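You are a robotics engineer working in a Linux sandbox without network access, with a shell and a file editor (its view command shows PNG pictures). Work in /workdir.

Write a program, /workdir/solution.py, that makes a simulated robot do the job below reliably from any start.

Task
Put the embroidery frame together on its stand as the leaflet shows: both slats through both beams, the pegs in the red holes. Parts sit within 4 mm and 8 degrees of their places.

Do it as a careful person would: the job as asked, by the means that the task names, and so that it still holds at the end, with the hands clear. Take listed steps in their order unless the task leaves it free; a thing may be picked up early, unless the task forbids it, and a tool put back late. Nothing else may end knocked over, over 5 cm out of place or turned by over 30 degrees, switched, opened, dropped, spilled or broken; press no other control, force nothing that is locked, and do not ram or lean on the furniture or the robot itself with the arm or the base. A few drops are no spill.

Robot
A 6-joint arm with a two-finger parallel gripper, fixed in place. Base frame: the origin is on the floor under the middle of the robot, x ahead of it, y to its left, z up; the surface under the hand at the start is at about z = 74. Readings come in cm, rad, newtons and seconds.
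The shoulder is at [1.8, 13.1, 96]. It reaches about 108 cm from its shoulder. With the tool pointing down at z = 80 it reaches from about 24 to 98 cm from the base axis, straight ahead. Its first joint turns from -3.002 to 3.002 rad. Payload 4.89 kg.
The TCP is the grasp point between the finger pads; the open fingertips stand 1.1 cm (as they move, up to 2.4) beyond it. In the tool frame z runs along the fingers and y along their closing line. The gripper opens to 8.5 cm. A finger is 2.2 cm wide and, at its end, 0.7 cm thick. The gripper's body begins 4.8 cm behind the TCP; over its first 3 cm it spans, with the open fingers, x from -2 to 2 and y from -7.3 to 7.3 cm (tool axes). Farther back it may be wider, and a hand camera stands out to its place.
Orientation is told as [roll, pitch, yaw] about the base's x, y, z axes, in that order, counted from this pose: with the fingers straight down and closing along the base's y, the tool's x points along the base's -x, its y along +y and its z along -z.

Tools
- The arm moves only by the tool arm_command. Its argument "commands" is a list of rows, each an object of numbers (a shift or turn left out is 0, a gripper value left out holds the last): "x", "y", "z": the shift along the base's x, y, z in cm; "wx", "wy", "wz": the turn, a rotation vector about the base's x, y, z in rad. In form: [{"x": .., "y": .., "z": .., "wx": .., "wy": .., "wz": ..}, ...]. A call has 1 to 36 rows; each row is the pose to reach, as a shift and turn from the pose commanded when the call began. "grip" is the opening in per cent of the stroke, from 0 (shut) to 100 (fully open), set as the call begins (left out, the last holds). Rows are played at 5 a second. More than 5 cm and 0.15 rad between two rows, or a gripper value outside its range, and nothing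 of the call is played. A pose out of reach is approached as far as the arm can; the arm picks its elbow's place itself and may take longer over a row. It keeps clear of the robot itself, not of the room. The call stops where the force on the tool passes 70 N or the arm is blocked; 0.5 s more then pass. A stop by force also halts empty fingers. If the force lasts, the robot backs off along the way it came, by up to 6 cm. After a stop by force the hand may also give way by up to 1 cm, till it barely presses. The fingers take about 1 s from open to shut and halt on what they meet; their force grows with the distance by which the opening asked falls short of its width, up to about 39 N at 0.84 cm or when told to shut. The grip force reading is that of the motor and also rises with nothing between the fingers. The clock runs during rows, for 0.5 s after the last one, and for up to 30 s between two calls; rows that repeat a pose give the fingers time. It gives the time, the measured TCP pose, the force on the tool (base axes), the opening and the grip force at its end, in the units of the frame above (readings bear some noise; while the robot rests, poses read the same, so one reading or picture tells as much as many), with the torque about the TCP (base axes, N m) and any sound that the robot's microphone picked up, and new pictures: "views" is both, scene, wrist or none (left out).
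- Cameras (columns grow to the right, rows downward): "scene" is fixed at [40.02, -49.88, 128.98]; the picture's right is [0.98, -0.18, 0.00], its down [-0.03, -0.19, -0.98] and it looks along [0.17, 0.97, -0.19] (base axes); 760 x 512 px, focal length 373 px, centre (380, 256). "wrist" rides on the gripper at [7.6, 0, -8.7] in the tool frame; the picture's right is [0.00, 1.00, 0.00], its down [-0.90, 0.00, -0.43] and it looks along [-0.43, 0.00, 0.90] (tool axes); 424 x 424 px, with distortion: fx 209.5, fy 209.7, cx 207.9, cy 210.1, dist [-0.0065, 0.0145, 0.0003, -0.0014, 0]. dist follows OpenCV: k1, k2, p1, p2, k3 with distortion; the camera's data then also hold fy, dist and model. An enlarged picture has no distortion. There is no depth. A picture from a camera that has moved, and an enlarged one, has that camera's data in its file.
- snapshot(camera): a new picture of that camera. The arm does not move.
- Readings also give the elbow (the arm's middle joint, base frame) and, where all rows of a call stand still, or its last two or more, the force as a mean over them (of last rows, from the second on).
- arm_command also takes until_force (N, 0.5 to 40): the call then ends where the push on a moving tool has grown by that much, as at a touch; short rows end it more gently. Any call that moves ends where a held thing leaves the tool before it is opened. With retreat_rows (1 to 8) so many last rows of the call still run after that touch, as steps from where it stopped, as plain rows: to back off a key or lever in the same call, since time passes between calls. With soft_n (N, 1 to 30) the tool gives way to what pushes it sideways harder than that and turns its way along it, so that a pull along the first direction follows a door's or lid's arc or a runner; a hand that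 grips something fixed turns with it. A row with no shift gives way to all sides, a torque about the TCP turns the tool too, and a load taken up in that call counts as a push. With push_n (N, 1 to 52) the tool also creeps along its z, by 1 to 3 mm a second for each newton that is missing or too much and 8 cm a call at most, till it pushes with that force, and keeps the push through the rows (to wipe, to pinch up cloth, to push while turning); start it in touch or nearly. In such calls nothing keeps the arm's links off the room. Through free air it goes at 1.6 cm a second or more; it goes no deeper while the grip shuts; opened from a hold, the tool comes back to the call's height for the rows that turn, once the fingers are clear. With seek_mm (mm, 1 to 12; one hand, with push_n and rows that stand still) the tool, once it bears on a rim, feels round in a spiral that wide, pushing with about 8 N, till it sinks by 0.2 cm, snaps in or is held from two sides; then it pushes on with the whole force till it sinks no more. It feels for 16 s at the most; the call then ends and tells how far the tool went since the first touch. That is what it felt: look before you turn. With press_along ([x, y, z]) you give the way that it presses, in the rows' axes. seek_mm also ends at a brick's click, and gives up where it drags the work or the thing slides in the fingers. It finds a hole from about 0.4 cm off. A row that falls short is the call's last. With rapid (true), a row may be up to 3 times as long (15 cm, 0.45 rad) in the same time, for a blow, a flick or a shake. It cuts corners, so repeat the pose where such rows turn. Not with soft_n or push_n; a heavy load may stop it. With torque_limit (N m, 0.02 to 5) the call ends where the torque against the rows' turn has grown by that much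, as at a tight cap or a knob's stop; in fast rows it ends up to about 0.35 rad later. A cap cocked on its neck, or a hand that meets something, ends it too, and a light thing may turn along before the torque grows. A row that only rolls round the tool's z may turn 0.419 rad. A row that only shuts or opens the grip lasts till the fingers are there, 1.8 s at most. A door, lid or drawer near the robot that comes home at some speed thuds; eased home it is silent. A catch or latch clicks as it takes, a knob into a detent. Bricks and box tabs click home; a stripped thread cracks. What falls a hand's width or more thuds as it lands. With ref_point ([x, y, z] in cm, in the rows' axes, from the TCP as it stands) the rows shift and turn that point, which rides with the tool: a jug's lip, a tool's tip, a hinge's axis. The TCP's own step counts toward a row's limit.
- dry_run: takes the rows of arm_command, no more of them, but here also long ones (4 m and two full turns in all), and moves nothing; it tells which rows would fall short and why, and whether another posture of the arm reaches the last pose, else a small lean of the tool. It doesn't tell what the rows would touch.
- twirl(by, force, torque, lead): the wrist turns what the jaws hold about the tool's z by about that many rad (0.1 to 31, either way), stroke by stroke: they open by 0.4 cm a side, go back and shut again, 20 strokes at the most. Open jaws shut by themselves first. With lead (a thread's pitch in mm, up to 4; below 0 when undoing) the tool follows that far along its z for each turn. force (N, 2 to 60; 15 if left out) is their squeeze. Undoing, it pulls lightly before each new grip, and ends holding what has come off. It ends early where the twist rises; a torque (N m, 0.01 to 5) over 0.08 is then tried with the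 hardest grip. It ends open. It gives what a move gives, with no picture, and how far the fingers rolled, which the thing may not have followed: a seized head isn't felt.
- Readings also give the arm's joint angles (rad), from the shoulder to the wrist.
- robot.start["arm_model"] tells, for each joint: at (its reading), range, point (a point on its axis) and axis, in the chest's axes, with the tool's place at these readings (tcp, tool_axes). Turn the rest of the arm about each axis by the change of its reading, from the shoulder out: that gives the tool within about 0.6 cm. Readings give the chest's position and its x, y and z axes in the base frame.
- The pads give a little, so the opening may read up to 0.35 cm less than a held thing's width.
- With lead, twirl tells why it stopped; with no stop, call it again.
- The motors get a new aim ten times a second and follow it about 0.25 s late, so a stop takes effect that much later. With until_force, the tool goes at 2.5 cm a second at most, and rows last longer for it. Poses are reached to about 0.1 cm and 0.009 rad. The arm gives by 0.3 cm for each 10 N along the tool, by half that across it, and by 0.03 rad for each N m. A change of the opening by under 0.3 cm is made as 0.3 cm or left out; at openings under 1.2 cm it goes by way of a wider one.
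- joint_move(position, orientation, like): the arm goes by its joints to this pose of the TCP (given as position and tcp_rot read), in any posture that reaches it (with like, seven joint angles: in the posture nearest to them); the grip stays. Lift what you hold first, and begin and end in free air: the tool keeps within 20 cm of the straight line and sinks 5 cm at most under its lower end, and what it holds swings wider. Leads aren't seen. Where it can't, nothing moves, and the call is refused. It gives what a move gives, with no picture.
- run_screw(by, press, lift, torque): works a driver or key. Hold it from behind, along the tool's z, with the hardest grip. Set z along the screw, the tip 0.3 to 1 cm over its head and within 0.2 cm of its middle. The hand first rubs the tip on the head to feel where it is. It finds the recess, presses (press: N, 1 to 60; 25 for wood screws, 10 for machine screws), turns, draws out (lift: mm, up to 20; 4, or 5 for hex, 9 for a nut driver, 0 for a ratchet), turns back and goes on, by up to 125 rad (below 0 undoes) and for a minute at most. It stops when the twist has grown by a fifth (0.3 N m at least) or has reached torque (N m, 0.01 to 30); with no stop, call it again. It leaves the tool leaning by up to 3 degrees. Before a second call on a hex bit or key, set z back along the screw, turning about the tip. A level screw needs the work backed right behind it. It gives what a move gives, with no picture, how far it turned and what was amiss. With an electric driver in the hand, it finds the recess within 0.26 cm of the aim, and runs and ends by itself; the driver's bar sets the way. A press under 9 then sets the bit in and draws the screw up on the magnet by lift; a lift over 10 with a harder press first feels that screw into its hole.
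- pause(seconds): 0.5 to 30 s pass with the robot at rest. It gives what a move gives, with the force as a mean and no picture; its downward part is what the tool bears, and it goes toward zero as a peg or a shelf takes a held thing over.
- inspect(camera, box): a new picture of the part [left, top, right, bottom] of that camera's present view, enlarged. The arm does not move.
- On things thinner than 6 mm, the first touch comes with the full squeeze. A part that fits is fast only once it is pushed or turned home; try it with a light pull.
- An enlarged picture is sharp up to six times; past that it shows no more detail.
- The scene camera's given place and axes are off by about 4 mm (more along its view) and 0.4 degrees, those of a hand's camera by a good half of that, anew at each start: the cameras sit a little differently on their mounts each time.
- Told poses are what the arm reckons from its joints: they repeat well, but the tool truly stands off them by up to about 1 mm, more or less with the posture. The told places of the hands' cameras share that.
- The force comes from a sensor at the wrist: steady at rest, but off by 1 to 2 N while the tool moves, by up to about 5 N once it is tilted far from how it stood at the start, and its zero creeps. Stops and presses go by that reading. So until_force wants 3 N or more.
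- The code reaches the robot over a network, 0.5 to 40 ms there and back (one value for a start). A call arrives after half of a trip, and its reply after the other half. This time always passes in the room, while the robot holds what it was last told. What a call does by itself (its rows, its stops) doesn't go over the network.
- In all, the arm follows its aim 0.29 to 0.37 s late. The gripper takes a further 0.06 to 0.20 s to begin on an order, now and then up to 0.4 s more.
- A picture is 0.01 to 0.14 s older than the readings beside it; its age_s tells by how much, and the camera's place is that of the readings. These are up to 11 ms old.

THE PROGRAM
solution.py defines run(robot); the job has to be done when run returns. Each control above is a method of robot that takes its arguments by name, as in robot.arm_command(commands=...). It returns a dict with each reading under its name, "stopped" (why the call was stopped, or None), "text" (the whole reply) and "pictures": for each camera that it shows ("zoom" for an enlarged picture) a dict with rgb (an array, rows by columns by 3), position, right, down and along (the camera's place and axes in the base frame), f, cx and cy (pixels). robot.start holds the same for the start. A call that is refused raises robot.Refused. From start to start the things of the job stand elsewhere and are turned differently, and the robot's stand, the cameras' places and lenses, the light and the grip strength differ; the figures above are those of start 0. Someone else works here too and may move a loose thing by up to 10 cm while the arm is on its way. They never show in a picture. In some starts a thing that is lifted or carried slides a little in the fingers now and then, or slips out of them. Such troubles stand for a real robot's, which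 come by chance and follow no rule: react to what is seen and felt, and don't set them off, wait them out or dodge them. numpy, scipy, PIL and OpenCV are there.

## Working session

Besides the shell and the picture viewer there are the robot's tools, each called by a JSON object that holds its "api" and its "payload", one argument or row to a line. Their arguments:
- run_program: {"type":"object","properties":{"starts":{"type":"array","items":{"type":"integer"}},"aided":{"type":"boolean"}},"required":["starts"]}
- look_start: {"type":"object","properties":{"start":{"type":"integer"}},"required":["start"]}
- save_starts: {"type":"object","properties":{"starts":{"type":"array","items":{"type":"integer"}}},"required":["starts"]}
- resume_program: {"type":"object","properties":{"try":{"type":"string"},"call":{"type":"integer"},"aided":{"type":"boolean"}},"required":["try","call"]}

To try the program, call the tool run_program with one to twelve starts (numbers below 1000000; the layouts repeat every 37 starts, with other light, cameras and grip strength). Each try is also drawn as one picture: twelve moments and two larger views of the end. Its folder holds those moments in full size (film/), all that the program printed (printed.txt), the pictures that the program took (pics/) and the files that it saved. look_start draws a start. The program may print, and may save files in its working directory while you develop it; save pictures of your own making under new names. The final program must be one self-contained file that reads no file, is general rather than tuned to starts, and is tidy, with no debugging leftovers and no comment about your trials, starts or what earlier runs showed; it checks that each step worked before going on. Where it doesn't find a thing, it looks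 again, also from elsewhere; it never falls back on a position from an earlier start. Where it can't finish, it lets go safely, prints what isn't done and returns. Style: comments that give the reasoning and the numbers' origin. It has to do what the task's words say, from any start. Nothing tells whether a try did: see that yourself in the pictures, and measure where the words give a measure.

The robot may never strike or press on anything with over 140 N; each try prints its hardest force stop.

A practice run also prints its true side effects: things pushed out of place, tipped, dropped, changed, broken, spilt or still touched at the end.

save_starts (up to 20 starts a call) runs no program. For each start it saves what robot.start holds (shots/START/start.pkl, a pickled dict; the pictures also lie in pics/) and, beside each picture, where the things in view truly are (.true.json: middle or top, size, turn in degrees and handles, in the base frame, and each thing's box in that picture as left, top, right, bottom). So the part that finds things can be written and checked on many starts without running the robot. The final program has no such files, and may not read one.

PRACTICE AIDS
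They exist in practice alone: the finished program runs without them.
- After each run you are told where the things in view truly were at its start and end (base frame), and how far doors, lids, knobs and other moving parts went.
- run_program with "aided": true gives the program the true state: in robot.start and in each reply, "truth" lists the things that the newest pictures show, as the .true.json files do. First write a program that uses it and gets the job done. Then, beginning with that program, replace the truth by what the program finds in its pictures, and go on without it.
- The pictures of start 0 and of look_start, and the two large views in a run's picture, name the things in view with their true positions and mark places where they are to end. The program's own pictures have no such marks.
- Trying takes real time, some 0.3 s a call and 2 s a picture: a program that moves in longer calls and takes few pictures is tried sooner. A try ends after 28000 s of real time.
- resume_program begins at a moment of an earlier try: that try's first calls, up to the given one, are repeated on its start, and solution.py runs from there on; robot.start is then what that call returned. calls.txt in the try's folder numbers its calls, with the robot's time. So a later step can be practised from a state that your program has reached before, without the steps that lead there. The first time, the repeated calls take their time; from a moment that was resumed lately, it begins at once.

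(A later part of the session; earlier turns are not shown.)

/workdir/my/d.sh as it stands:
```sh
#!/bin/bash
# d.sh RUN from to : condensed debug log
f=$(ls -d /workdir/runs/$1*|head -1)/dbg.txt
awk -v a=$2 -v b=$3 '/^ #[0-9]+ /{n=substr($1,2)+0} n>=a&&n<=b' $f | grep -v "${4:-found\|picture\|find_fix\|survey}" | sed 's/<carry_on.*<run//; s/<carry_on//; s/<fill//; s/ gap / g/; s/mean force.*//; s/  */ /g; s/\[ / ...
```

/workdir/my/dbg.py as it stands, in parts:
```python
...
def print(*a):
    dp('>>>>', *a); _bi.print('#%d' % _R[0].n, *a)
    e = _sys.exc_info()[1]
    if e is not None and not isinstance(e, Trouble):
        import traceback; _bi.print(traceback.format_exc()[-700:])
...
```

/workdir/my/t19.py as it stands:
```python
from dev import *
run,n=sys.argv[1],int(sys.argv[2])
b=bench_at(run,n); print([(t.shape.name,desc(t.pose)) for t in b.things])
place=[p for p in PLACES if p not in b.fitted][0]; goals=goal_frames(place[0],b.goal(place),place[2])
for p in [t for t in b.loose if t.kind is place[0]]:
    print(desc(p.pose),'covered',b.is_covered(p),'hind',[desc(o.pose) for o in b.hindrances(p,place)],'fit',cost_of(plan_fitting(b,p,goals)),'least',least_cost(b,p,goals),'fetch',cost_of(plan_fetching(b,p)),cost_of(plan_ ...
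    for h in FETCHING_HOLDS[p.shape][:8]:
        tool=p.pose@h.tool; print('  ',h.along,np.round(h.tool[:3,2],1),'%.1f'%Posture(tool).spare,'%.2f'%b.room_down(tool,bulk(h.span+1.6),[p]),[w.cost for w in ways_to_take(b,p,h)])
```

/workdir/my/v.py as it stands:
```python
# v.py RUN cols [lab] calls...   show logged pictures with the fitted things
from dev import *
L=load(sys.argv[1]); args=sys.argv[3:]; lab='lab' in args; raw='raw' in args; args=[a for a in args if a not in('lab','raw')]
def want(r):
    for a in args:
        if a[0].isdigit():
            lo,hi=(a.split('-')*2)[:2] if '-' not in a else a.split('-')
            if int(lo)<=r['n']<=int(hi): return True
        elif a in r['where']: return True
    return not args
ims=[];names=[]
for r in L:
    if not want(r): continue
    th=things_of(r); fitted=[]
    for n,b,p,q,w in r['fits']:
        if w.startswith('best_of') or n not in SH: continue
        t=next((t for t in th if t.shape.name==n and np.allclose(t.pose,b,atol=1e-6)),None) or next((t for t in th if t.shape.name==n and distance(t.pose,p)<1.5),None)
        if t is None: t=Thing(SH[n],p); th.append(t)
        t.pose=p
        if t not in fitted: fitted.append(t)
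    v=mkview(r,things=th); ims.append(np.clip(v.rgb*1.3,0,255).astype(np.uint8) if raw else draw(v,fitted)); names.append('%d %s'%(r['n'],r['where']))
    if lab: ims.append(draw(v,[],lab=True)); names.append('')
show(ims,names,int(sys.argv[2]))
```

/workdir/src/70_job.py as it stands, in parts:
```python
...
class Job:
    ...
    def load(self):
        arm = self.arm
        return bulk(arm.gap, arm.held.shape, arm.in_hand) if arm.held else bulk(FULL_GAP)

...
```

```bash
cd /workdir && python - <<'EOF'
import json
for n in (0,777777,999999,13,1234,31,20011,5,54321,24,345678):
    t=json.load(open(f'shots/{n}/pics/000_scene.true.json'))
    if n==0: print(str(t)[:400])
    t=t if isinstance(t,list) else [v for v in t.values() if isinstance(v,list)][0]
    print(n,[(x.get('name',x.get('what',''))[6:],x.get('middle')) for x in t if 'stand' in str(x) or 'beam' in str(x)])
EOF
```

```text
{'time_s': 0.0, 'things': [{'name': 'frame stand', 'centre': [61.1, 47.5, 76.6], 'size': [23.0, 29.6, 5.2], 'yaw': -47.0, 'tilt': 0, 'foot_top_z': [74.0, 79.2], 'box': [331, 339, 455, 418]}, {'name': 'frame beam', 'centre': [47.1, 59.8, 75.6], 'size': [3.0, 26.0, 3.2], 'yaw': -45.0, 'tilt': 0, 'foot_top_z': [74.0, 77.2], 'box': [311, 340, 372, 383]}, {'name': 'frame beam', 'centre': [22.3, 63.5, 7
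0 [('stand', None), ('beam', None), ('beam', None)]
777777 [('stand', None), ('beam', None), ('beam', None)]
999999 [('stand', None), ('beam', None), ('beam', None)]
13 [('stand', None), ('beam', None), ('beam', None)]
1234 [('stand', None), ('beam', None), ('beam', None)]
31 [('stand', None), ('beam', None), ('beam', None)]
20011 [('stand', None), ('beam', None), ('beam', None)]
5 [('stand', None), ('beam', None), ('beam', None)]
54321 [('stand', None), ('beam', None), ('beam', None)]
24 [('stand', None), ('beam', None), ('beam', None)]
345678 [('stand', None), ('beam', None), ('beam', None)]
```

```bash
cd /workdir && python - <<'EOF'
import json
for n in (0,777777,999999,13,1234,31,20011,5,54321,24,345678):
    t=json.load(open(f'shots/{n}/pics/000_scene.true.json'))['things']
    print(n,[(x['name'][6:],x['centre'],x['size'][1]) for x in t if x['name'] in('frame stand','frame beam')])
EOF
```

```text
0 [('stand', [61.1, 47.5, 76.6], 29.6), ('beam', [47.1, 59.8, 75.6], 26.0), ('beam', [22.3, 63.5, 75.6], 26.0)]
777777 [('stand', [61.1, 47.5, 76.6], 29.6), ('beam', [47.1, 59.8, 75.6], 26.0), ('beam', [22.3, 63.5, 75.6], 26.0)]
999999 [('stand', [61.1, 47.5, 76.6], 29.6), ('beam', [47.1, 59.8, 75.6], 26.0), ('beam', [22.3, 63.5, 75.6], 26.0)]
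13 [('stand', [61.7, 46.8, 76.6], 29.6), ('beam', [42.4, 56.5, 75.6], 26.0), ('beam', [45.0, 73.6, 75.6], 26.0)]
1234 [('stand', [61.6, 46.8, 76.6], 29.6), ('beam', [42.4, 56.5, 75.6], 26.0), ('beam', [44.9, 73.6, 75.6], 26.0)]
31 [('stand', [58.3, 36.6, 76.6], 29.6), ('beam', [50.7, 55.3, 75.6], 26.0), ('beam', [40.7, 60.3, 75.6], 26.0)]
20011 [('stand', [58.3, 36.6, 76.6], 29.6), ('beam', [50.7, 55.3, 75.6], 26.0), ('beam', [40.7, 60.3, 75.6], 26.0)]
5 [('stand', [58.2, 55.0, 76.6], 29.6), ('beam', [43.2, 66.5, 75.6], 26.0), ('beam', [40.4, 71.3, 75.6], 26.0)]
54321 [('stand', [58.2, 55.0, 76.6], 29.6), ('beam', [43.2, 66.5, 75.6], 26.0), ('beam', [40.4, 71.3, 75.6], 26.0)]
24 [('stand', [55.8, 52.7, 76.6], 29.6), ('beam', [47.9, 69.8, 75.6], 26.0), ('beam', [39.9, 70.9, 75.6], 26.0)]
345678 [('stand', [55.8, 52.7, 76.6], 29.6), ('beam', [47.9, 69.8, 75.6], 26.0), ('beam', [40.0, 70.9, 75.6], 26.0)]
```

{"api": "run_program", "payload": {
  "starts": [100,101,102,103,104,105,106,107,108,109,110,111]
}}

```text
start 100: the program ran to its end; ended at 780 s after 296 calls; force stops 0; side effects: none; picture: runs/028_start100/film.png
truly, at the start (base frame, cm): frame stand middle [61.9, 39.6, 76.6], turned -40.0 degrees; frame beam middle [56.0, 60.1, 75.6], turned -37.0 degrees; frame beam middle [42.9, 58.2, 75.6], turned -46.0 degrees; frame slat middle [84.4, 19.6, 76.3], turned -63.0 degrees; frame slat middle [91.5, 23.2, 76.3], turned -63.0 degrees; frame peg middle [38.8, 62.7, 74.7], turned -156.0 degrees; frame peg middle [46.3, 70.8, 74.7], turned 156.0 degrees; frame peg middle [26.0, 52.9, 74.7], turned -107.0 degrees; frame peg middle [48.0, 86.5, 74.7], turned 141.0 degrees
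truly, at the end (base frame, cm): frame stand middle [61.9, 39.6, 76.6], turned -40.0 degrees; frame beam middle [55.5, 45.1, 79.6], turned 140.0 degrees; frame beam middle [68.5, 34.2, 79.6], turned 140.0 degrees; frame slat middle [56.9, 33.5, 79.5], turned -40.0 degrees; frame slat middle [67.1, 45.8, 79.5], turned -40.0 degrees; frame peg middle [71.8, 41.7, 80.6], turned 23.0 degrees; frame peg middle [62.3, 49.7, 80.6], turned 41.0 degrees; frame peg middle [61.6, 29.5, 80.6], turned 48.0 degrees; frame peg middle [52.2, 37.5, 80.6], turned -133.0 degrees; slat rest middle [88.0, 21.4, 74.9], turned -63.0 degrees; frame leaflet middle [89.6, 64.0, 87.3], turned -46.0 degrees
#207 Looking again, for the peg slipped out of the fingers.
#296 The frame is put together.

start 101: the program ran to its end; ended at 632 s after 239 calls; force stops 0; side effects: none; picture: runs/028_start101/film.png
truly, at the start (base frame, cm): frame stand middle [64.7, 55.0, 76.6], turned -46.0 degrees; frame beam middle [46.5, 63.1, 75.6], turned -60.0 degrees; frame beam middle [38.0, 72.2, 75.6], turned -43.0 degrees; frame slat middle [89.3, 37.4, 76.3], turned -62.0 degrees; frame slat middle [96.3, 41.2, 76.3], turned -62.0 degrees; frame peg middle [49.6, 87.4, 74.7], turned -82.0 degrees; frame peg middle [26.8, 89.2, 74.7], turned 47.0 degrees; frame peg middle [19.3, 79.1, 74.7], turned 13.0 degrees; frame peg middle [28.8, 79.3, 74.7], turned -179.0 degrees
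truly, at the end (base frame, cm): frame stand middle [64.7, 55.0, 76.6], turned -46.0 degrees; frame beam middle [70.6, 48.9, 79.6], turned -46.0 degrees; frame beam middle [58.8, 61.1, 79.6], turned -46.0 degrees; frame slat middle [58.9, 49.4, 79.5], turned -46.0 degrees; frame slat middle [70.4, 60.7, 79.5], turned -46.0 degrees; frame peg middle [74.7, 56.2, 80.6], turned 59.0 degrees; frame peg middle [63.2, 45.0, 80.6], turned 43.0 degrees; frame peg middle [54.6, 53.9, 80.6], turned -62.0 degrees; frame peg middle [66.1, 65.1, 80.6], turned -117.0 degrees; slat rest middle [92.8, 39.3, 74.9], turned -62.0 degrees; frame leaflet middle [92.8, 76.5, 87.3], turned -41.0 degrees
#239 The frame is put together.

start 102: the program ran to its end; ended at 581 s after 220 calls; force stops 0; side effects: none; picture: runs/028_start102/film.png
truly, at the start (base frame, cm): frame stand middle [63.3, -29.5, 76.6], turned 100.0 degrees; frame beam middle [59.8, -9.9, 75.6], turned -85.0 degrees; frame beam middle [62.1, -3.5, 75.6], turned -87.0 degrees; frame slat middle [49.9, -61.0, 76.3], turned -97.0 degrees; frame slat middle [57.9, -61.9, 76.3], turned -97.0 degrees; frame peg middle [49.4, 1.4, 74.7], turned 71.0 degrees; frame peg middle [78.2, 8.4, 74.7], turned 55.0 degrees; frame peg middle [53.5, 11.8, 74.7], turned 0.0 degrees; frame peg middle [89.8, -5.8, 74.7], turned 103.0 degrees; peg block middle [61.6, 7.0, 75.0], turned -90.0 degrees
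truly, at the end (base frame, cm): frame stand middle [63.3, -29.5, 76.6], turned 100.0 degrees; frame beam middle [64.8, -37.9, 79.6], turned -80.0 degrees; frame beam middle [62.0, -21.2, 79.6], turned -80.0 degrees; frame slat middle [55.5, -30.8, 79.5], turned -80.0 degrees; frame slat middle [71.3, -28.2, 79.5], turned -80.0 degrees; frame peg middle [56.5, -36.9, 80.6], turned 10.0 degrees; frame peg middle [72.4, -34.4, 80.6], turned 8.0 degrees; frame peg middle [54.5, -24.7, 80.6], turned -2.0 degrees; frame peg middle [70.3, -22.2, 80.6], turned -176.0 degrees; frame leaflet middle [98.2, -36.5, 87.3], turned -99.0 degrees; slat rest middle [53.9, -61.4, 74.9], turned -97.0 degrees
#220 The frame is put together.

start 103: the program ran to its end; ended at 694 s after 280 calls; force stops 0; side effects: none; picture: runs/028_start103/film.png
truly, at the start (base frame, cm): frame stand middle [67.5, 53.4, 76.6], turned -47.0 degrees; frame beam middle [59.0, 79.9, 75.6], turned 135.0 degrees; frame beam middle [30.7, 68.8, 75.6], turned 54.0 degrees; frame slat middle [80.5, 21.7, 76.3], turned -46.0 degrees; frame slat middle [86.2, 27.2, 76.3], turned -46.0 degrees; frame peg middle [50.9, 80.4, 74.7], turned -131.0 degrees; frame peg middle [35.8, 85.1, 74.7], turned 25.0 degrees; frame peg middle [49.9, 90.7, 74.7], turned 71.0 degrees; frame peg middle [52.9, 64.2, 74.7], turned -156.0 degrees; peg block middle [42.6, 78.6, 75.0], turned -43.0 degrees
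truly, at the end (base frame, cm): frame stand middle [67.4, 53.4, 76.6], turned -47.0 degrees; frame beam middle [61.6, 59.5, 79.6], turned 133.0 degrees; frame beam middle [73.3, 47.3, 79.6], turned -47.0 degrees; frame slat middle [61.6, 47.9, 79.5], turned 134.0 degrees; frame slat middle [73.2, 59.0, 79.5], turned -46.0 degrees; frame peg middle [57.3, 52.4, 80.6], turned -50.0 degrees; frame peg middle [65.9, 43.5, 80.6], turned 45.0 degrees; frame peg middle [68.9, 63.4, 80.6], turned -121.0 degrees; frame peg middle [77.4, 54.5, 80.6], turned 98.0 degrees; slat rest middle [83.3, 24.5, 74.9], turned -46.0 degrees
#62 Looking again, for the beam slipped out of the fingers.
#108 Looking again, for the peg is not where it was.
#280 The frame is put together.

start 104: the program ran to its end; ended at 689 s after 266 calls; force stops 0; side effects: none; picture: runs/028_start104/film.png
truly, at the start (base frame, cm): frame stand middle [50.1, 46.6, 76.6], turned -39.0 degrees; frame beam middle [35.7, 58.3, 75.6], turned -43.0 degrees; frame beam middle [33.4, 64.0, 75.6], turned -43.0 degrees; frame slat middle [77.6, 21.9, 76.3], turned -48.0 degrees; frame slat middle [83.6, 27.3, 76.3], turned -48.0 degrees; frame peg middle [8.1, 69.6, 74.7], turned -95.0 degrees; frame peg middle [17.5, 64.6, 74.7], turned -77.0 degrees; frame peg middle [20.1, 57.7, 74.7], turned 127.0 degrees
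truly, at the end (base frame, cm): frame stand middle [50.1, 46.6, 76.6], turned -39.0 degrees; frame beam middle [43.5, 51.9, 79.6], turned -39.0 degrees; frame beam middle [56.7, 41.2, 79.6], turned 141.0 degrees; frame slat middle [45.1, 40.4, 79.5], turned 141.0 degrees; frame slat middle [55.2, 52.8, 79.5], turned -39.0 degrees; frame peg middle [40.3, 44.2, 80.6], turned -159.0 degrees; frame peg middle [50.4, 56.7, 80.6], turned 128.0 degrees; frame peg middle [49.9, 36.5, 80.6], turned 51.0 degrees; frame peg middle [60.0, 48.8, 80.6], turned 50.0 degrees; frame leaflet middle [75.7, 69.0, 87.3], turned -55.0 degrees; slat rest middle [80.6, 24.6, 74.9], turned -48.0 degrees
#227 Looking again, for the peg is not where it was.
#266 The frame is put together.

start 105: the program ran to its end; ended at 615 s after 244 calls; force stops 0; side effects: none; picture: runs/028_start105/film.png
truly, at the start (base frame, cm): frame stand middle [58.3, 36.6, 76.6], turned -47.0 degrees; frame beam middle [50.7, 55.3, 75.6], turned 127.0 degrees; frame beam middle [40.7, 60.3, 75.6], turned -39.0 degrees; frame slat middle [77.9, 13.2, 76.3], turned -51.0 degrees; frame slat middle [84.2, 18.2, 76.3], turned -51.0 degrees; frame peg middle [31.9, 72.4, 74.7], turned -111.0 degrees; frame peg middle [71.2, 54.2, 74.7], turned -142.0 degrees; frame peg middle [34.7, 82.2, 74.7], turned -112.0 degrees; frame peg middle [22.0, 59.7, 74.7], turned 95.0 degrees; slat rest middle [81.0, 15.7, 74.9], turned -51.0 degrees
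truly, at the end (base frame, cm): frame stand middle [58.3, 36.6, 76.6], turned -47.0 degrees; frame beam middle [64.2, 30.4, 79.6], turned -47.0 degrees; frame beam middle [52.6, 42.8, 79.6], turned -47.0 degrees; frame slat middle [52.4, 31.2, 79.5], turned 133.0 degrees; frame slat middle [64.2, 42.1, 79.5], turned -47.0 degrees; frame peg middle [48.2, 35.7, 80.6], turned -135.0 degrees; frame peg middle [56.6, 26.7, 80.6], turned 42.0 degrees; frame peg middle [60.0, 46.6, 80.6], turned -147.0 degrees; frame peg middle [68.4, 37.6, 80.6], turned 24.0 degrees; slat rest middle [81.0, 15.7, 74.9], turned -51.0 degrees; frame leaflet middle [82.2, 66.1, 87.3], turned -55.0 degrees
#30 Looking again, for the beam is not where it was.
#244 The frame is put together.

start 106: the program ran to its end; ended at 657 s after 261 calls; force stops 0; side effects: none; picture: runs/028_start106/film.png
truly, at the start (base frame, cm): frame stand middle [54.6, 54.2, 76.6], turned -47.0 degrees; frame beam middle [40.4, 65.3, 75.6], turned -49.0 degrees; frame beam middle [36.6, 72.5, 75.6], turned -45.0 degrees; frame slat middle [74.3, 27.5, 76.3], turned -67.0 degrees; frame slat middle [81.7, 30.6, 76.3], turned -67.0 degrees; frame peg middle [26.0, 70.6, 74.7], turned -27.0 degrees; frame peg middle [19.8, 85.3, 74.7], turned -62.0 degrees; frame peg middle [47.0, 88.7, 74.7], turned 96.0 degrees; frame peg middle [22.3, 62.5, 74.7], turned -153.0 degrees
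truly, at the end (base frame, cm): frame stand middle [54.6, 54.2, 76.6], turned -47.0 degrees; frame beam middle [60.3, 47.9, 79.6], turned -46.0 degrees; frame beam middle [48.7, 60.3, 79.6], turned -46.0 degrees; frame slat middle [48.7, 48.6, 79.5], turned -47.0 degrees; frame slat middle [60.3, 59.5, 79.5], turned 133.0 degrees; frame peg middle [56.1, 64.1, 80.6], turned -104.0 degrees; frame peg middle [44.5, 53.1, 80.6], turned -137.0 degrees; frame peg middle [64.5, 55.0, 80.6], turned -81.0 degrees; frame peg middle [52.9, 44.1, 80.6], turned 52.0 degrees; frame leaflet middle [82.8, 68.2, 87.3], turned -52.0 degrees; slat rest middle [78.0, 29.1, 74.9], turned -67.0 degrees
#186 Looking again, for the peg slipped out of the fingers.
#261 The frame is put together.

start 107: the program ran to its end; ended at 625 s after 234 calls; force stops 0; side effects: none; picture: runs/028_start107/film.png
truly, at the start (base frame, cm): frame stand middle [63.3, 47.6, 76.6], turned -40.0 degrees; frame beam middle [55.1, 64.7, 75.6], turned 128.0 degrees; frame beam middle [39.3, 64.5, 75.6], turned -56.0 degrees; frame slat middle [85.6, 23.2, 76.3], turned -50.0 degrees; frame slat middle [91.8, 28.4, 76.3], turned -50.0 degrees; frame peg middle [20.8, 75.7, 74.7], turned -90.0 degrees; frame peg middle [18.6, 66.2, 74.7], turned -26.0 degrees; frame peg middle [31.7, 81.0, 74.7], turned 108.0 degrees; frame peg middle [38.7, 59.3, 74.7], turned -129.0 degrees
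truly, at the end (base frame, cm): frame stand middle [63.3, 47.6, 76.6], turned -40.0 degrees; frame beam middle [69.9, 42.2, 79.6], turned -40.0 degrees; frame beam middle [56.9, 53.1, 79.6], turned -40.0 degrees; frame slat middle [58.3, 41.5, 79.5], turned -40.0 degrees; frame slat middle [68.6, 53.7, 79.5], turned -40.0 degrees; frame peg middle [53.6, 45.5, 80.6], turned -115.0 degrees; frame peg middle [73.4, 49.8, 80.6], turned 39.0 degrees; frame peg middle [63.9, 57.7, 80.6], turned -179.0 degrees; frame peg middle [63.0, 37.5, 80.6], turned 131.0 degrees; slat rest middle [88.7, 25.8, 74.9], turned -50.0 degrees; frame leaflet middle [84.3, 76.0, 87.3], turned -51.0 degrees
#234 The frame is put together.

start 108: the program ran to its end; ended at 1049 s after 421 calls; force stops 0; side effects: none; picture: runs/028_start108/film.png
truly, at the start (base frame, cm): frame stand middle [57.0, 56.7, 76.6], turned -45.0 degrees; frame beam middle [43.2, 66.3, 75.6], turned 136.0 degrees; frame beam middle [42.0, 77.8, 75.6], turned -56.0 degrees; frame slat middle [76.5, 30.0, 76.3], turned -64.0 degrees; frame slat middle [83.7, 33.6, 76.3], turned -64.0 degrees; frame peg middle [20.9, 75.4, 74.7], turned -133.0 degrees; frame peg middle [19.5, 84.3, 74.7], turned -7.0 degrees; frame peg middle [40.9, 94.3, 74.7], turned -175.0 degrees; frame peg middle [28.2, 64.5, 74.7], turned -124.0 degrees; slat rest middle [80.1, 31.8, 74.9], turned -64.0 degrees
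truly, at the end (base frame, cm): frame stand middle [56.8, 56.9, 76.6], turned -45.0 degrees; frame beam middle [50.7, 62.9, 79.6], turned 135.0 degrees; frame beam middle [62.7, 50.9, 79.6], turned -45.0 degrees; frame slat middle [51.0, 51.2, 79.5], turned 135.0 degrees; frame slat middle [62.5, 62.5, 79.5], turned 135.0 degrees; frame peg middle [55.4, 46.8, 80.6], turned 46.0 degrees; frame peg middle [46.6, 55.6, 80.6], turned -151.0 degrees; frame peg middle [66.8, 58.1, 80.6], turned 11.0 degrees; frame peg middle [43.7, 61.3, 74.7], turned 150.0 degrees; peg block middle [31.5, 83.9, 75.0], turned -45.0 degrees; frame leaflet middle [85.7, 82.4, 87.3], turned -41.0 degrees; slat rest middle [80.1, 31.8, 74.9], turned -64.0 degrees
#30 Looking again, for the fingers met something above the beam.
#163 Looking again, for the slat is not where it was.
#269 Looking again, for the peg slipped out of the fingers.
#381 Looking again, for no peg is to be had.
#401 Looking again, for no peg is to be had.
#421 Looking again, for no peg is to be had.
#421 Not done; still to be fitted: peg.

start 109: the program ran to its end; ended at 718 s after 287 calls; force stops 0; side effects: none; picture: runs/028_start109/film.png
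truly, at the start (base frame, cm): frame stand middle [62.4, 48.3, 76.6], turned 137.0 degrees; frame beam middle [58.2, 68.6, 75.6], turned 131.0 degrees; frame beam middle [45.0, 69.6, 75.6], turned 127.0 degrees; frame slat middle [79.0, 19.0, 76.3], turned -56.0 degrees; frame slat middle [85.6, 23.5, 76.3], turned -56.0 degrees; frame peg middle [26.9, 68.1, 74.7], turned 20.0 degrees; frame peg middle [44.5, 56.7, 74.7], turned -168.0 degrees
truly, at the end (base frame, cm): frame stand middle [62.4, 48.2, 76.6], turned 137.0 degrees; frame beam middle [56.3, 54.0, 79.6], turned 137.0 degrees; frame beam middle [68.6, 42.3, 79.6], turned 137.0 degrees; frame slat middle [57.0, 42.3, 79.5], turned 136.0 degrees; frame slat middle [67.9, 54.0, 79.5], turned -44.0 degrees; frame peg middle [61.4, 38.0, 80.6], turned 45.0 degrees; frame peg middle [52.5, 46.6, 80.6], turned -108.0 degrees; frame peg middle [63.4, 58.3, 80.6], turned -126.0 degrees; frame peg middle [72.3, 49.7, 80.6], turned 71.0 degrees; slat rest middle [82.3, 21.2, 74.9], turned -56.0 degrees; frame leaflet middle [95.4, 68.5, 87.3], turned -48.0 degrees
#287 The frame is put together.

start 110: the program ran to its end; ended at 787 s after 333 calls; force stops 0; side effects: none; picture: runs/028_start110/film.png
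truly, at the start (base frame, cm): frame stand middle [44.4, 42.2, 76.6], turned -45.0 degrees; frame beam middle [35.7, 57.5, 75.6], turned 130.0 degrees; frame beam middle [40.6, 79.8, 75.6], turned -46.0 degrees; frame slat middle [68.2, 25.5, 76.3], turned -53.0 degrees; frame slat middle [74.6, 30.4, 76.3], turned -53.0 degrees; frame peg middle [25.7, 88.7, 74.7], turned -33.0 degrees; frame peg middle [6.5, 68.7, 74.7], turned 167.0 degrees; frame peg middle [24.6, 44.5, 74.7], turned -4.0 degrees; frame peg middle [20.6, 62.1, 74.7], turned -12.0 degrees; peg block middle [20.9, 73.3, 75.0], turned -45.0 degrees
truly, at the end (base frame, cm): frame stand middle [44.7, 41.9, 76.6], turned -46.0 degrees; frame beam middle [50.6, 35.7, 79.6], turned -46.0 degrees; frame beam middle [38.7, 47.9, 79.6], turned -46.0 degrees; frame slat middle [38.9, 36.3, 79.5], turned 134.0 degrees; frame slat middle [50.3, 47.3, 79.5], turned -46.0 degrees; frame peg middle [54.6, 42.9, 80.6], turned 45.0 degrees; frame peg middle [34.6, 40.7, 80.6], turned -152.0 degrees; frame peg middle [43.3, 31.8, 80.6], turned 35.0 degrees; frame peg middle [46.0, 51.7, 80.6], turned -102.0 degrees; slat rest middle [71.4, 28.0, 74.9], turned -53.0 degrees; frame leaflet middle [70.4, 70.7, 87.3], turned -30.0 degrees
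#178 Looking again, for a slat does not sit in its place.
#220 Looking again, for the peg slipped out of the fingers.
#333 The frame is put together.

start 111: the program ran to its end; ended at 768 s after 301 calls; force stops 0; side effects: none; picture: runs/028_start111/film.png
truly, at the start (base frame, cm): frame stand middle [61.1, 47.5, 76.6], turned -47.0 degrees; frame beam middle [47.1, 59.8, 75.6], turned -45.0 degrees; frame beam middle [22.3, 63.5, 75.6], turned -125.0 degrees; frame slat middle [78.5, 24.4, 76.3], turned -62.0 degrees; frame slat middle [85.6, 28.1, 76.3], turned -62.0 degrees; frame peg middle [41.6, 67.7, 74.7], turned -159.0 degrees; frame peg middle [34.2, 53.2, 74.7], turned -46.0 degrees; frame peg middle [58.9, 79.4, 74.7], turned 117.0 degrees; frame peg middle [51.1, 58.6, 74.7], turned 133.0 degrees
truly, at the end (base frame, cm): frame stand middle [61.0, 47.5, 76.6], turned -47.0 degrees; frame beam middle [55.3, 53.8, 79.6], turned -48.0 degrees; frame beam middle [66.8, 41.4, 79.6], turned 133.0 degrees; frame slat middle [55.2, 42.2, 79.5], turned 133.0 degrees; frame slat middle [67.0, 53.0, 79.5], turned -47.0 degrees; frame peg middle [59.3, 37.6, 80.6], turned 72.0 degrees; frame peg middle [71.2, 48.4, 80.6], turned 31.0 degrees; frame peg middle [62.7, 57.6, 80.6], turned -61.0 degrees; frame peg middle [51.0, 46.7, 80.6], turned -103.0 degrees; slat rest middle [82.1, 26.3, 74.9], turned -62.0 degrees; frame leaflet middle [90.6, 67.1, 87.3], turned -54.0 degrees
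#188 Looking again, for the peg slipped out of the fingers.
#301 The frame is put together.
```

```bash
cd /workdir && my/d.sh 028_start108 360 402 "found\|picture\|find_fix\|survey\|study\|sits_in\|check_frame\|refit" 170 | tail -30; cd my; python v.py 028_start108 3 raw 375-381 397-401; python t19.py 028_start108 381 | cut -c1-700
```

```text
 fit measure peg q0.91 [36.84 74.16 74.7 ] y134.99 t[0 0] moved [-0.04 0.02 0 ] [0. 0 -1.11]
 #361 t857 close_on<take<work_on r2 [38.92, 72.17, 76.67] g1.35 F[-0.8, -0.3, -0.3] 
 in hand off [-0.05 0.01 0.02] [-0.08 -0.03 -1.2 ]
 #362 t862 rise<travel<set_peg r22 [38.87, 72.15, 87.17] g1.35 F[-0.6, -0.3, -0.9] 
 #363 t868 travel<set_peg<work_on r24 [65.53, 59.47, 88.94] g1.35 F[-0.4, -1.4, 0.9] 
 #364 t870 bring<set_peg<work_on r9 [65.54, 59.46, 85.29] g1.35 F[-0.5, -1.4, 1.0] 
 fit measure peg q1.00 [66.86 57.99 82.41] y-136.51 t[-88.52 1.48] moved [0. 0.03 0 ] [0. 0 1.47]
 #366 t871 bring<set_peg<work_on r2 [65.5, 59.43, 84.97] g1.35 F[-0.4, -1.1, 1.1] 
 #367 t874 bring<set_peg<work_on r26 [65.49, 59.45, 84.09] g1.35 F[-0.2, -1.2, 1.7] row 13: TOUCH
 #368 t876 set_peg<work_on<advance r3 [65.42, 59.52, 84.09] g1.35 F[-0.2, -1.4, 1.1] 
 #369 t879 set_peg<work_on<advance r15 [65.39, 59.51, 82.87] g1.35 F[-0.1, -1.3, 2.0] row 15: TOUCH
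 #370 t881 release<work_on<advance r2 [65.39, 59.5, 82.87] g2.39 F[-0.6, -1.4, 0.9] 
 #371 t883 rise<travel<look r8 [65.37, 59.49, 86.06] g2.39 F[-0.4, -1.5, 0.4] 
 #376 t898 travel<look<scan r18 [44.98, 63.4, 89.53] g8.53 F[-0.1, -1.1, 0.9] 
 fit look_closely peg q0.84 [43.39 60.7 74.7 ] y-120.65 t[0. 0] moved [0 0 0.] [0. 0 0.01]
 #378 t901 travel<look<look_closely r13 [38.27, 66.18, 87.87] g8.53 F[0.0, -1.2, 1.1] 
 #380 t907 travel<look<look_closely r24 [50.76, 58.91, 87.83] g8.53 F[-0.3, -0.4, 0.7] 
 fit look_closely peg q0.88 [43.41 60.67 74.7 ] y-120.11 t[0 0] moved [0.02 0.03 0 ] [0. 0 0.53]
>>>> Looking again, for no peg is to be had.
 #396 t968 travel<look<scan r18 [45.05, 63.31, 89.56] g8.53 F[0.1, -1.3, 1.0] 
 fit look_closely peg q0.91 [43.38 60.68 74.7 ] y-120.70 t[0. 0] moved [0. 0 0.] [0 0 0.01]
 #398 t972 travel<look<look_closely r13 [38.26, 66.18, 87.89] g8.53 F[0.1, -1.2, 0.9] 
 #400 t977 travel<look<look_closely r24 [50.71, 58.85, 87.86] g8.53 F[-0.5, -0.6, 0.3] 
 fit look_closely peg q0.91 [43.41 60.67 74.7 ] y-120.10 t[0 0] moved [0 0.03 0 ] [0. 0 0.6]
>>>> Looking again, for no peg is to be had.
[('stand', '[56.8  56.84 74.  ] y44.70 t[-0.  0.]'), ('leaflet', '[79.09 75.47 74.  ] y-41.55 t[-0.  0.]'), ('peg block', '[31.68 83.75 74.  ] y45.08 t[-0. -0.]'), ('slat rest', '[79.95 31.74 74.  ] y116.12 t[0. 0.]'), ('beam', '[62.74 50.83 79.55] y44.71 t[-0.  0.]'), ('beam', '[50.74 62.84 79.55] y44.62 t[-0.  0.]'), ('slat', '[51.02 51.18 79.55] y134.89 t[-0. -0.]'), ('slat', '[62.55 62.38 79.55] y134.82 t[-0. -0.]'), ('peg', '[55.5  46.85 79.95] y-43.99 t[-90.  -0.]'), ('peg', '[46.7  55.55 79.95] y-39.86 t[-90.  -0.]'), ('peg', '[66.87 57.99 79.95] y-44.45 t[-90.  -0.]'), ('peg', '[43.39 60.7  74.7 ] y-120.65 t[0. 0.]')]
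[43.39 60.7  74.7 ] y-120.65 t[0. 0.] covered True hind [] fit inf least 1.0777309837767803 fetch inf inf 91
   -1.5 [ 0.  0. -1.] 20.0 -1.00 []
   -0.5 [ 0.  0. -1.] 21.0 -1.00 []
   -2.5 [ 0.  0. -1.] 19.0 -1.00 []
   -1.5 [ 0.   0.1 -1. ] 20.0 -1.00 []
   -1.5 [ 0.  -0.1 -1. ] 19.8 -1.00 []
   -1.5 [ 0.3  0.  -0.9] 10.4 -1.00 []
   -1.5 [-0.3  0.  -0.9] 25.2 -1.00 []
   -0.5 [ 0.   0.1 -1. ] 21.0 -1.00 []
```

View /workdir/my/s.png

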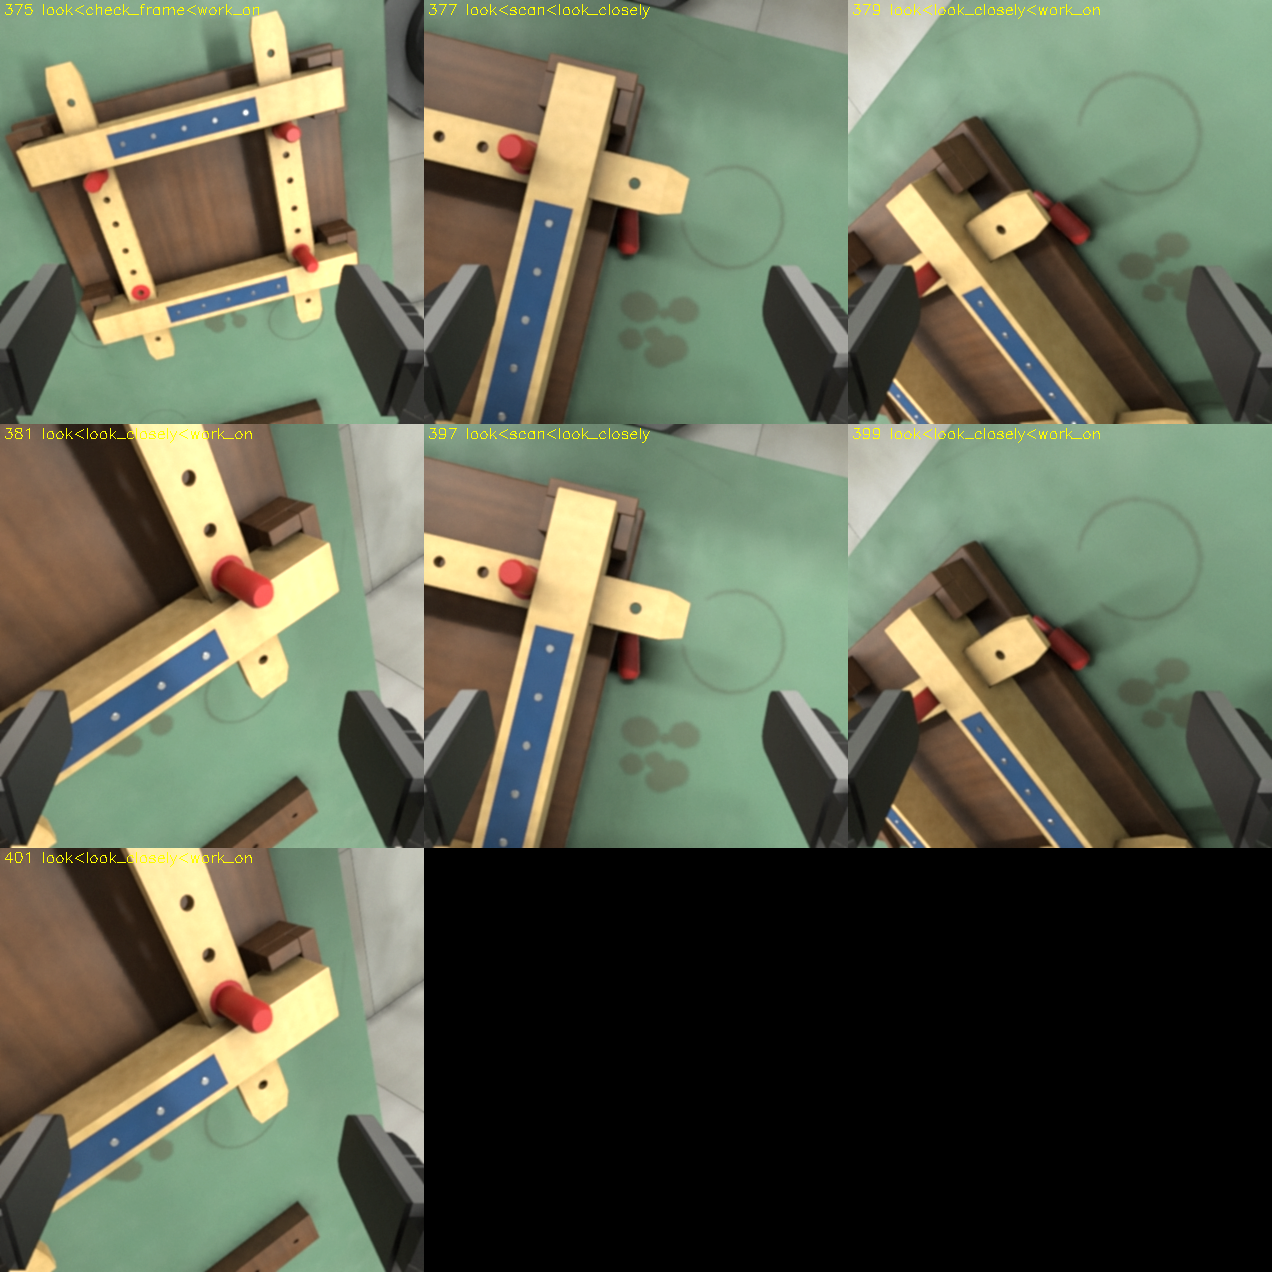

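```bash
cd /workdir && ls && ls src my && wc -l src/*.py && cat my/t19.py && cat my/mk.sh
```

```text
my
pics
runs
shots
solution.py
src
start0
my:
base.py
c006.npy
cal1.py
cal2.py
col.py
d.sh
dbg.py
dev.py
dims.py
e1.py
e2.py
e3.py
e4.py
e5.py
e6.py
ed.py
gremlin.py
l1.png
l2.png
lay.py
leaf.py
lg.py
meas.py
mk.sh
mont.py
ortho.py
pegs.py
prof.py
s.png
s1.png
scenes0.png
scenes12.png
scenes18.png
scenes6.png
sheet.py
slips.py
src_019
src_023
src_025
t1.py
t10.py
t11.py
t12.py
t13.py
t14.py
t14b.py
t15.py
t16.py
t17.py
t17b.py
t18.py
t19.py
t2.py
t20.py
t21.py
t22.py
t23.py
t24.py
t25.py
t3.py
t4.py
t5.py
t6.py
t7.py
t8.py
t9.py
v.py
x0.py

src:
10_geom.py
20_shapes.py
30_vision.py
35_finding.py
40_arm.py
50_bench.py
60_plans.py
70_job.py
   121 src/10_geom.py
   189 src/20_shapes.py
   262 src/30_vision.py
   303 src/35_finding.py
   143 src/40_arm.py
   329 src/50_bench.py
   242 src/60_plans.py
   495 src/70_job.py
  2084 total
from dev import *
run,n=sys.argv[1],int(sys.argv[2])
b=bench_at(run,n); print([(t.shape.name,desc(t.pose)) for t in b.things])
place=[p for p in PLACES if p not in b.fitted][0]; goals=goal_frames(place[0],b.goal(place),place[2])
for p in [t for t in b.loose if t.kind is place[0]]:
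    print(desc(p.pose),'covered',b.is_covered(p),'hind',[desc(o.pose) for o in b.hindrances(p,place)],'fit',cost_of(plan_fitting(b,p,goals)),'least',least_cost(b,p,goals),'fetch',cost_of(plan_fetching(b,p)),cost_of(plan_fetching(b,p,goals)),len(list(itertools.islice(b.free_spots(p),300))))
    for h in FETCHING_HOLDS[p.shape][:8]:
        tool=p.pose@h.tool; print('  ',h.along,np.round(h.tool[:3,2],1),'%.1f'%Posture(tool).spare,'%.2f'%b.room_down(tool,bulk(h.span+1.6),[p]),[w.cost for w in ways_to_take(b,p,h)])
#!/bin/bash
# mk.sh [final | extra.py]
cd /workdir
if [ "$1" = final ]; then cat src/[0-9]*.py > solution.py; else cat src/[0-9]*.py my/dbg.py ${1:+my/$1} > solution.py; fi
python -m py_compile solution.py && rm -rf __pycache__; wc -l solution.py
```

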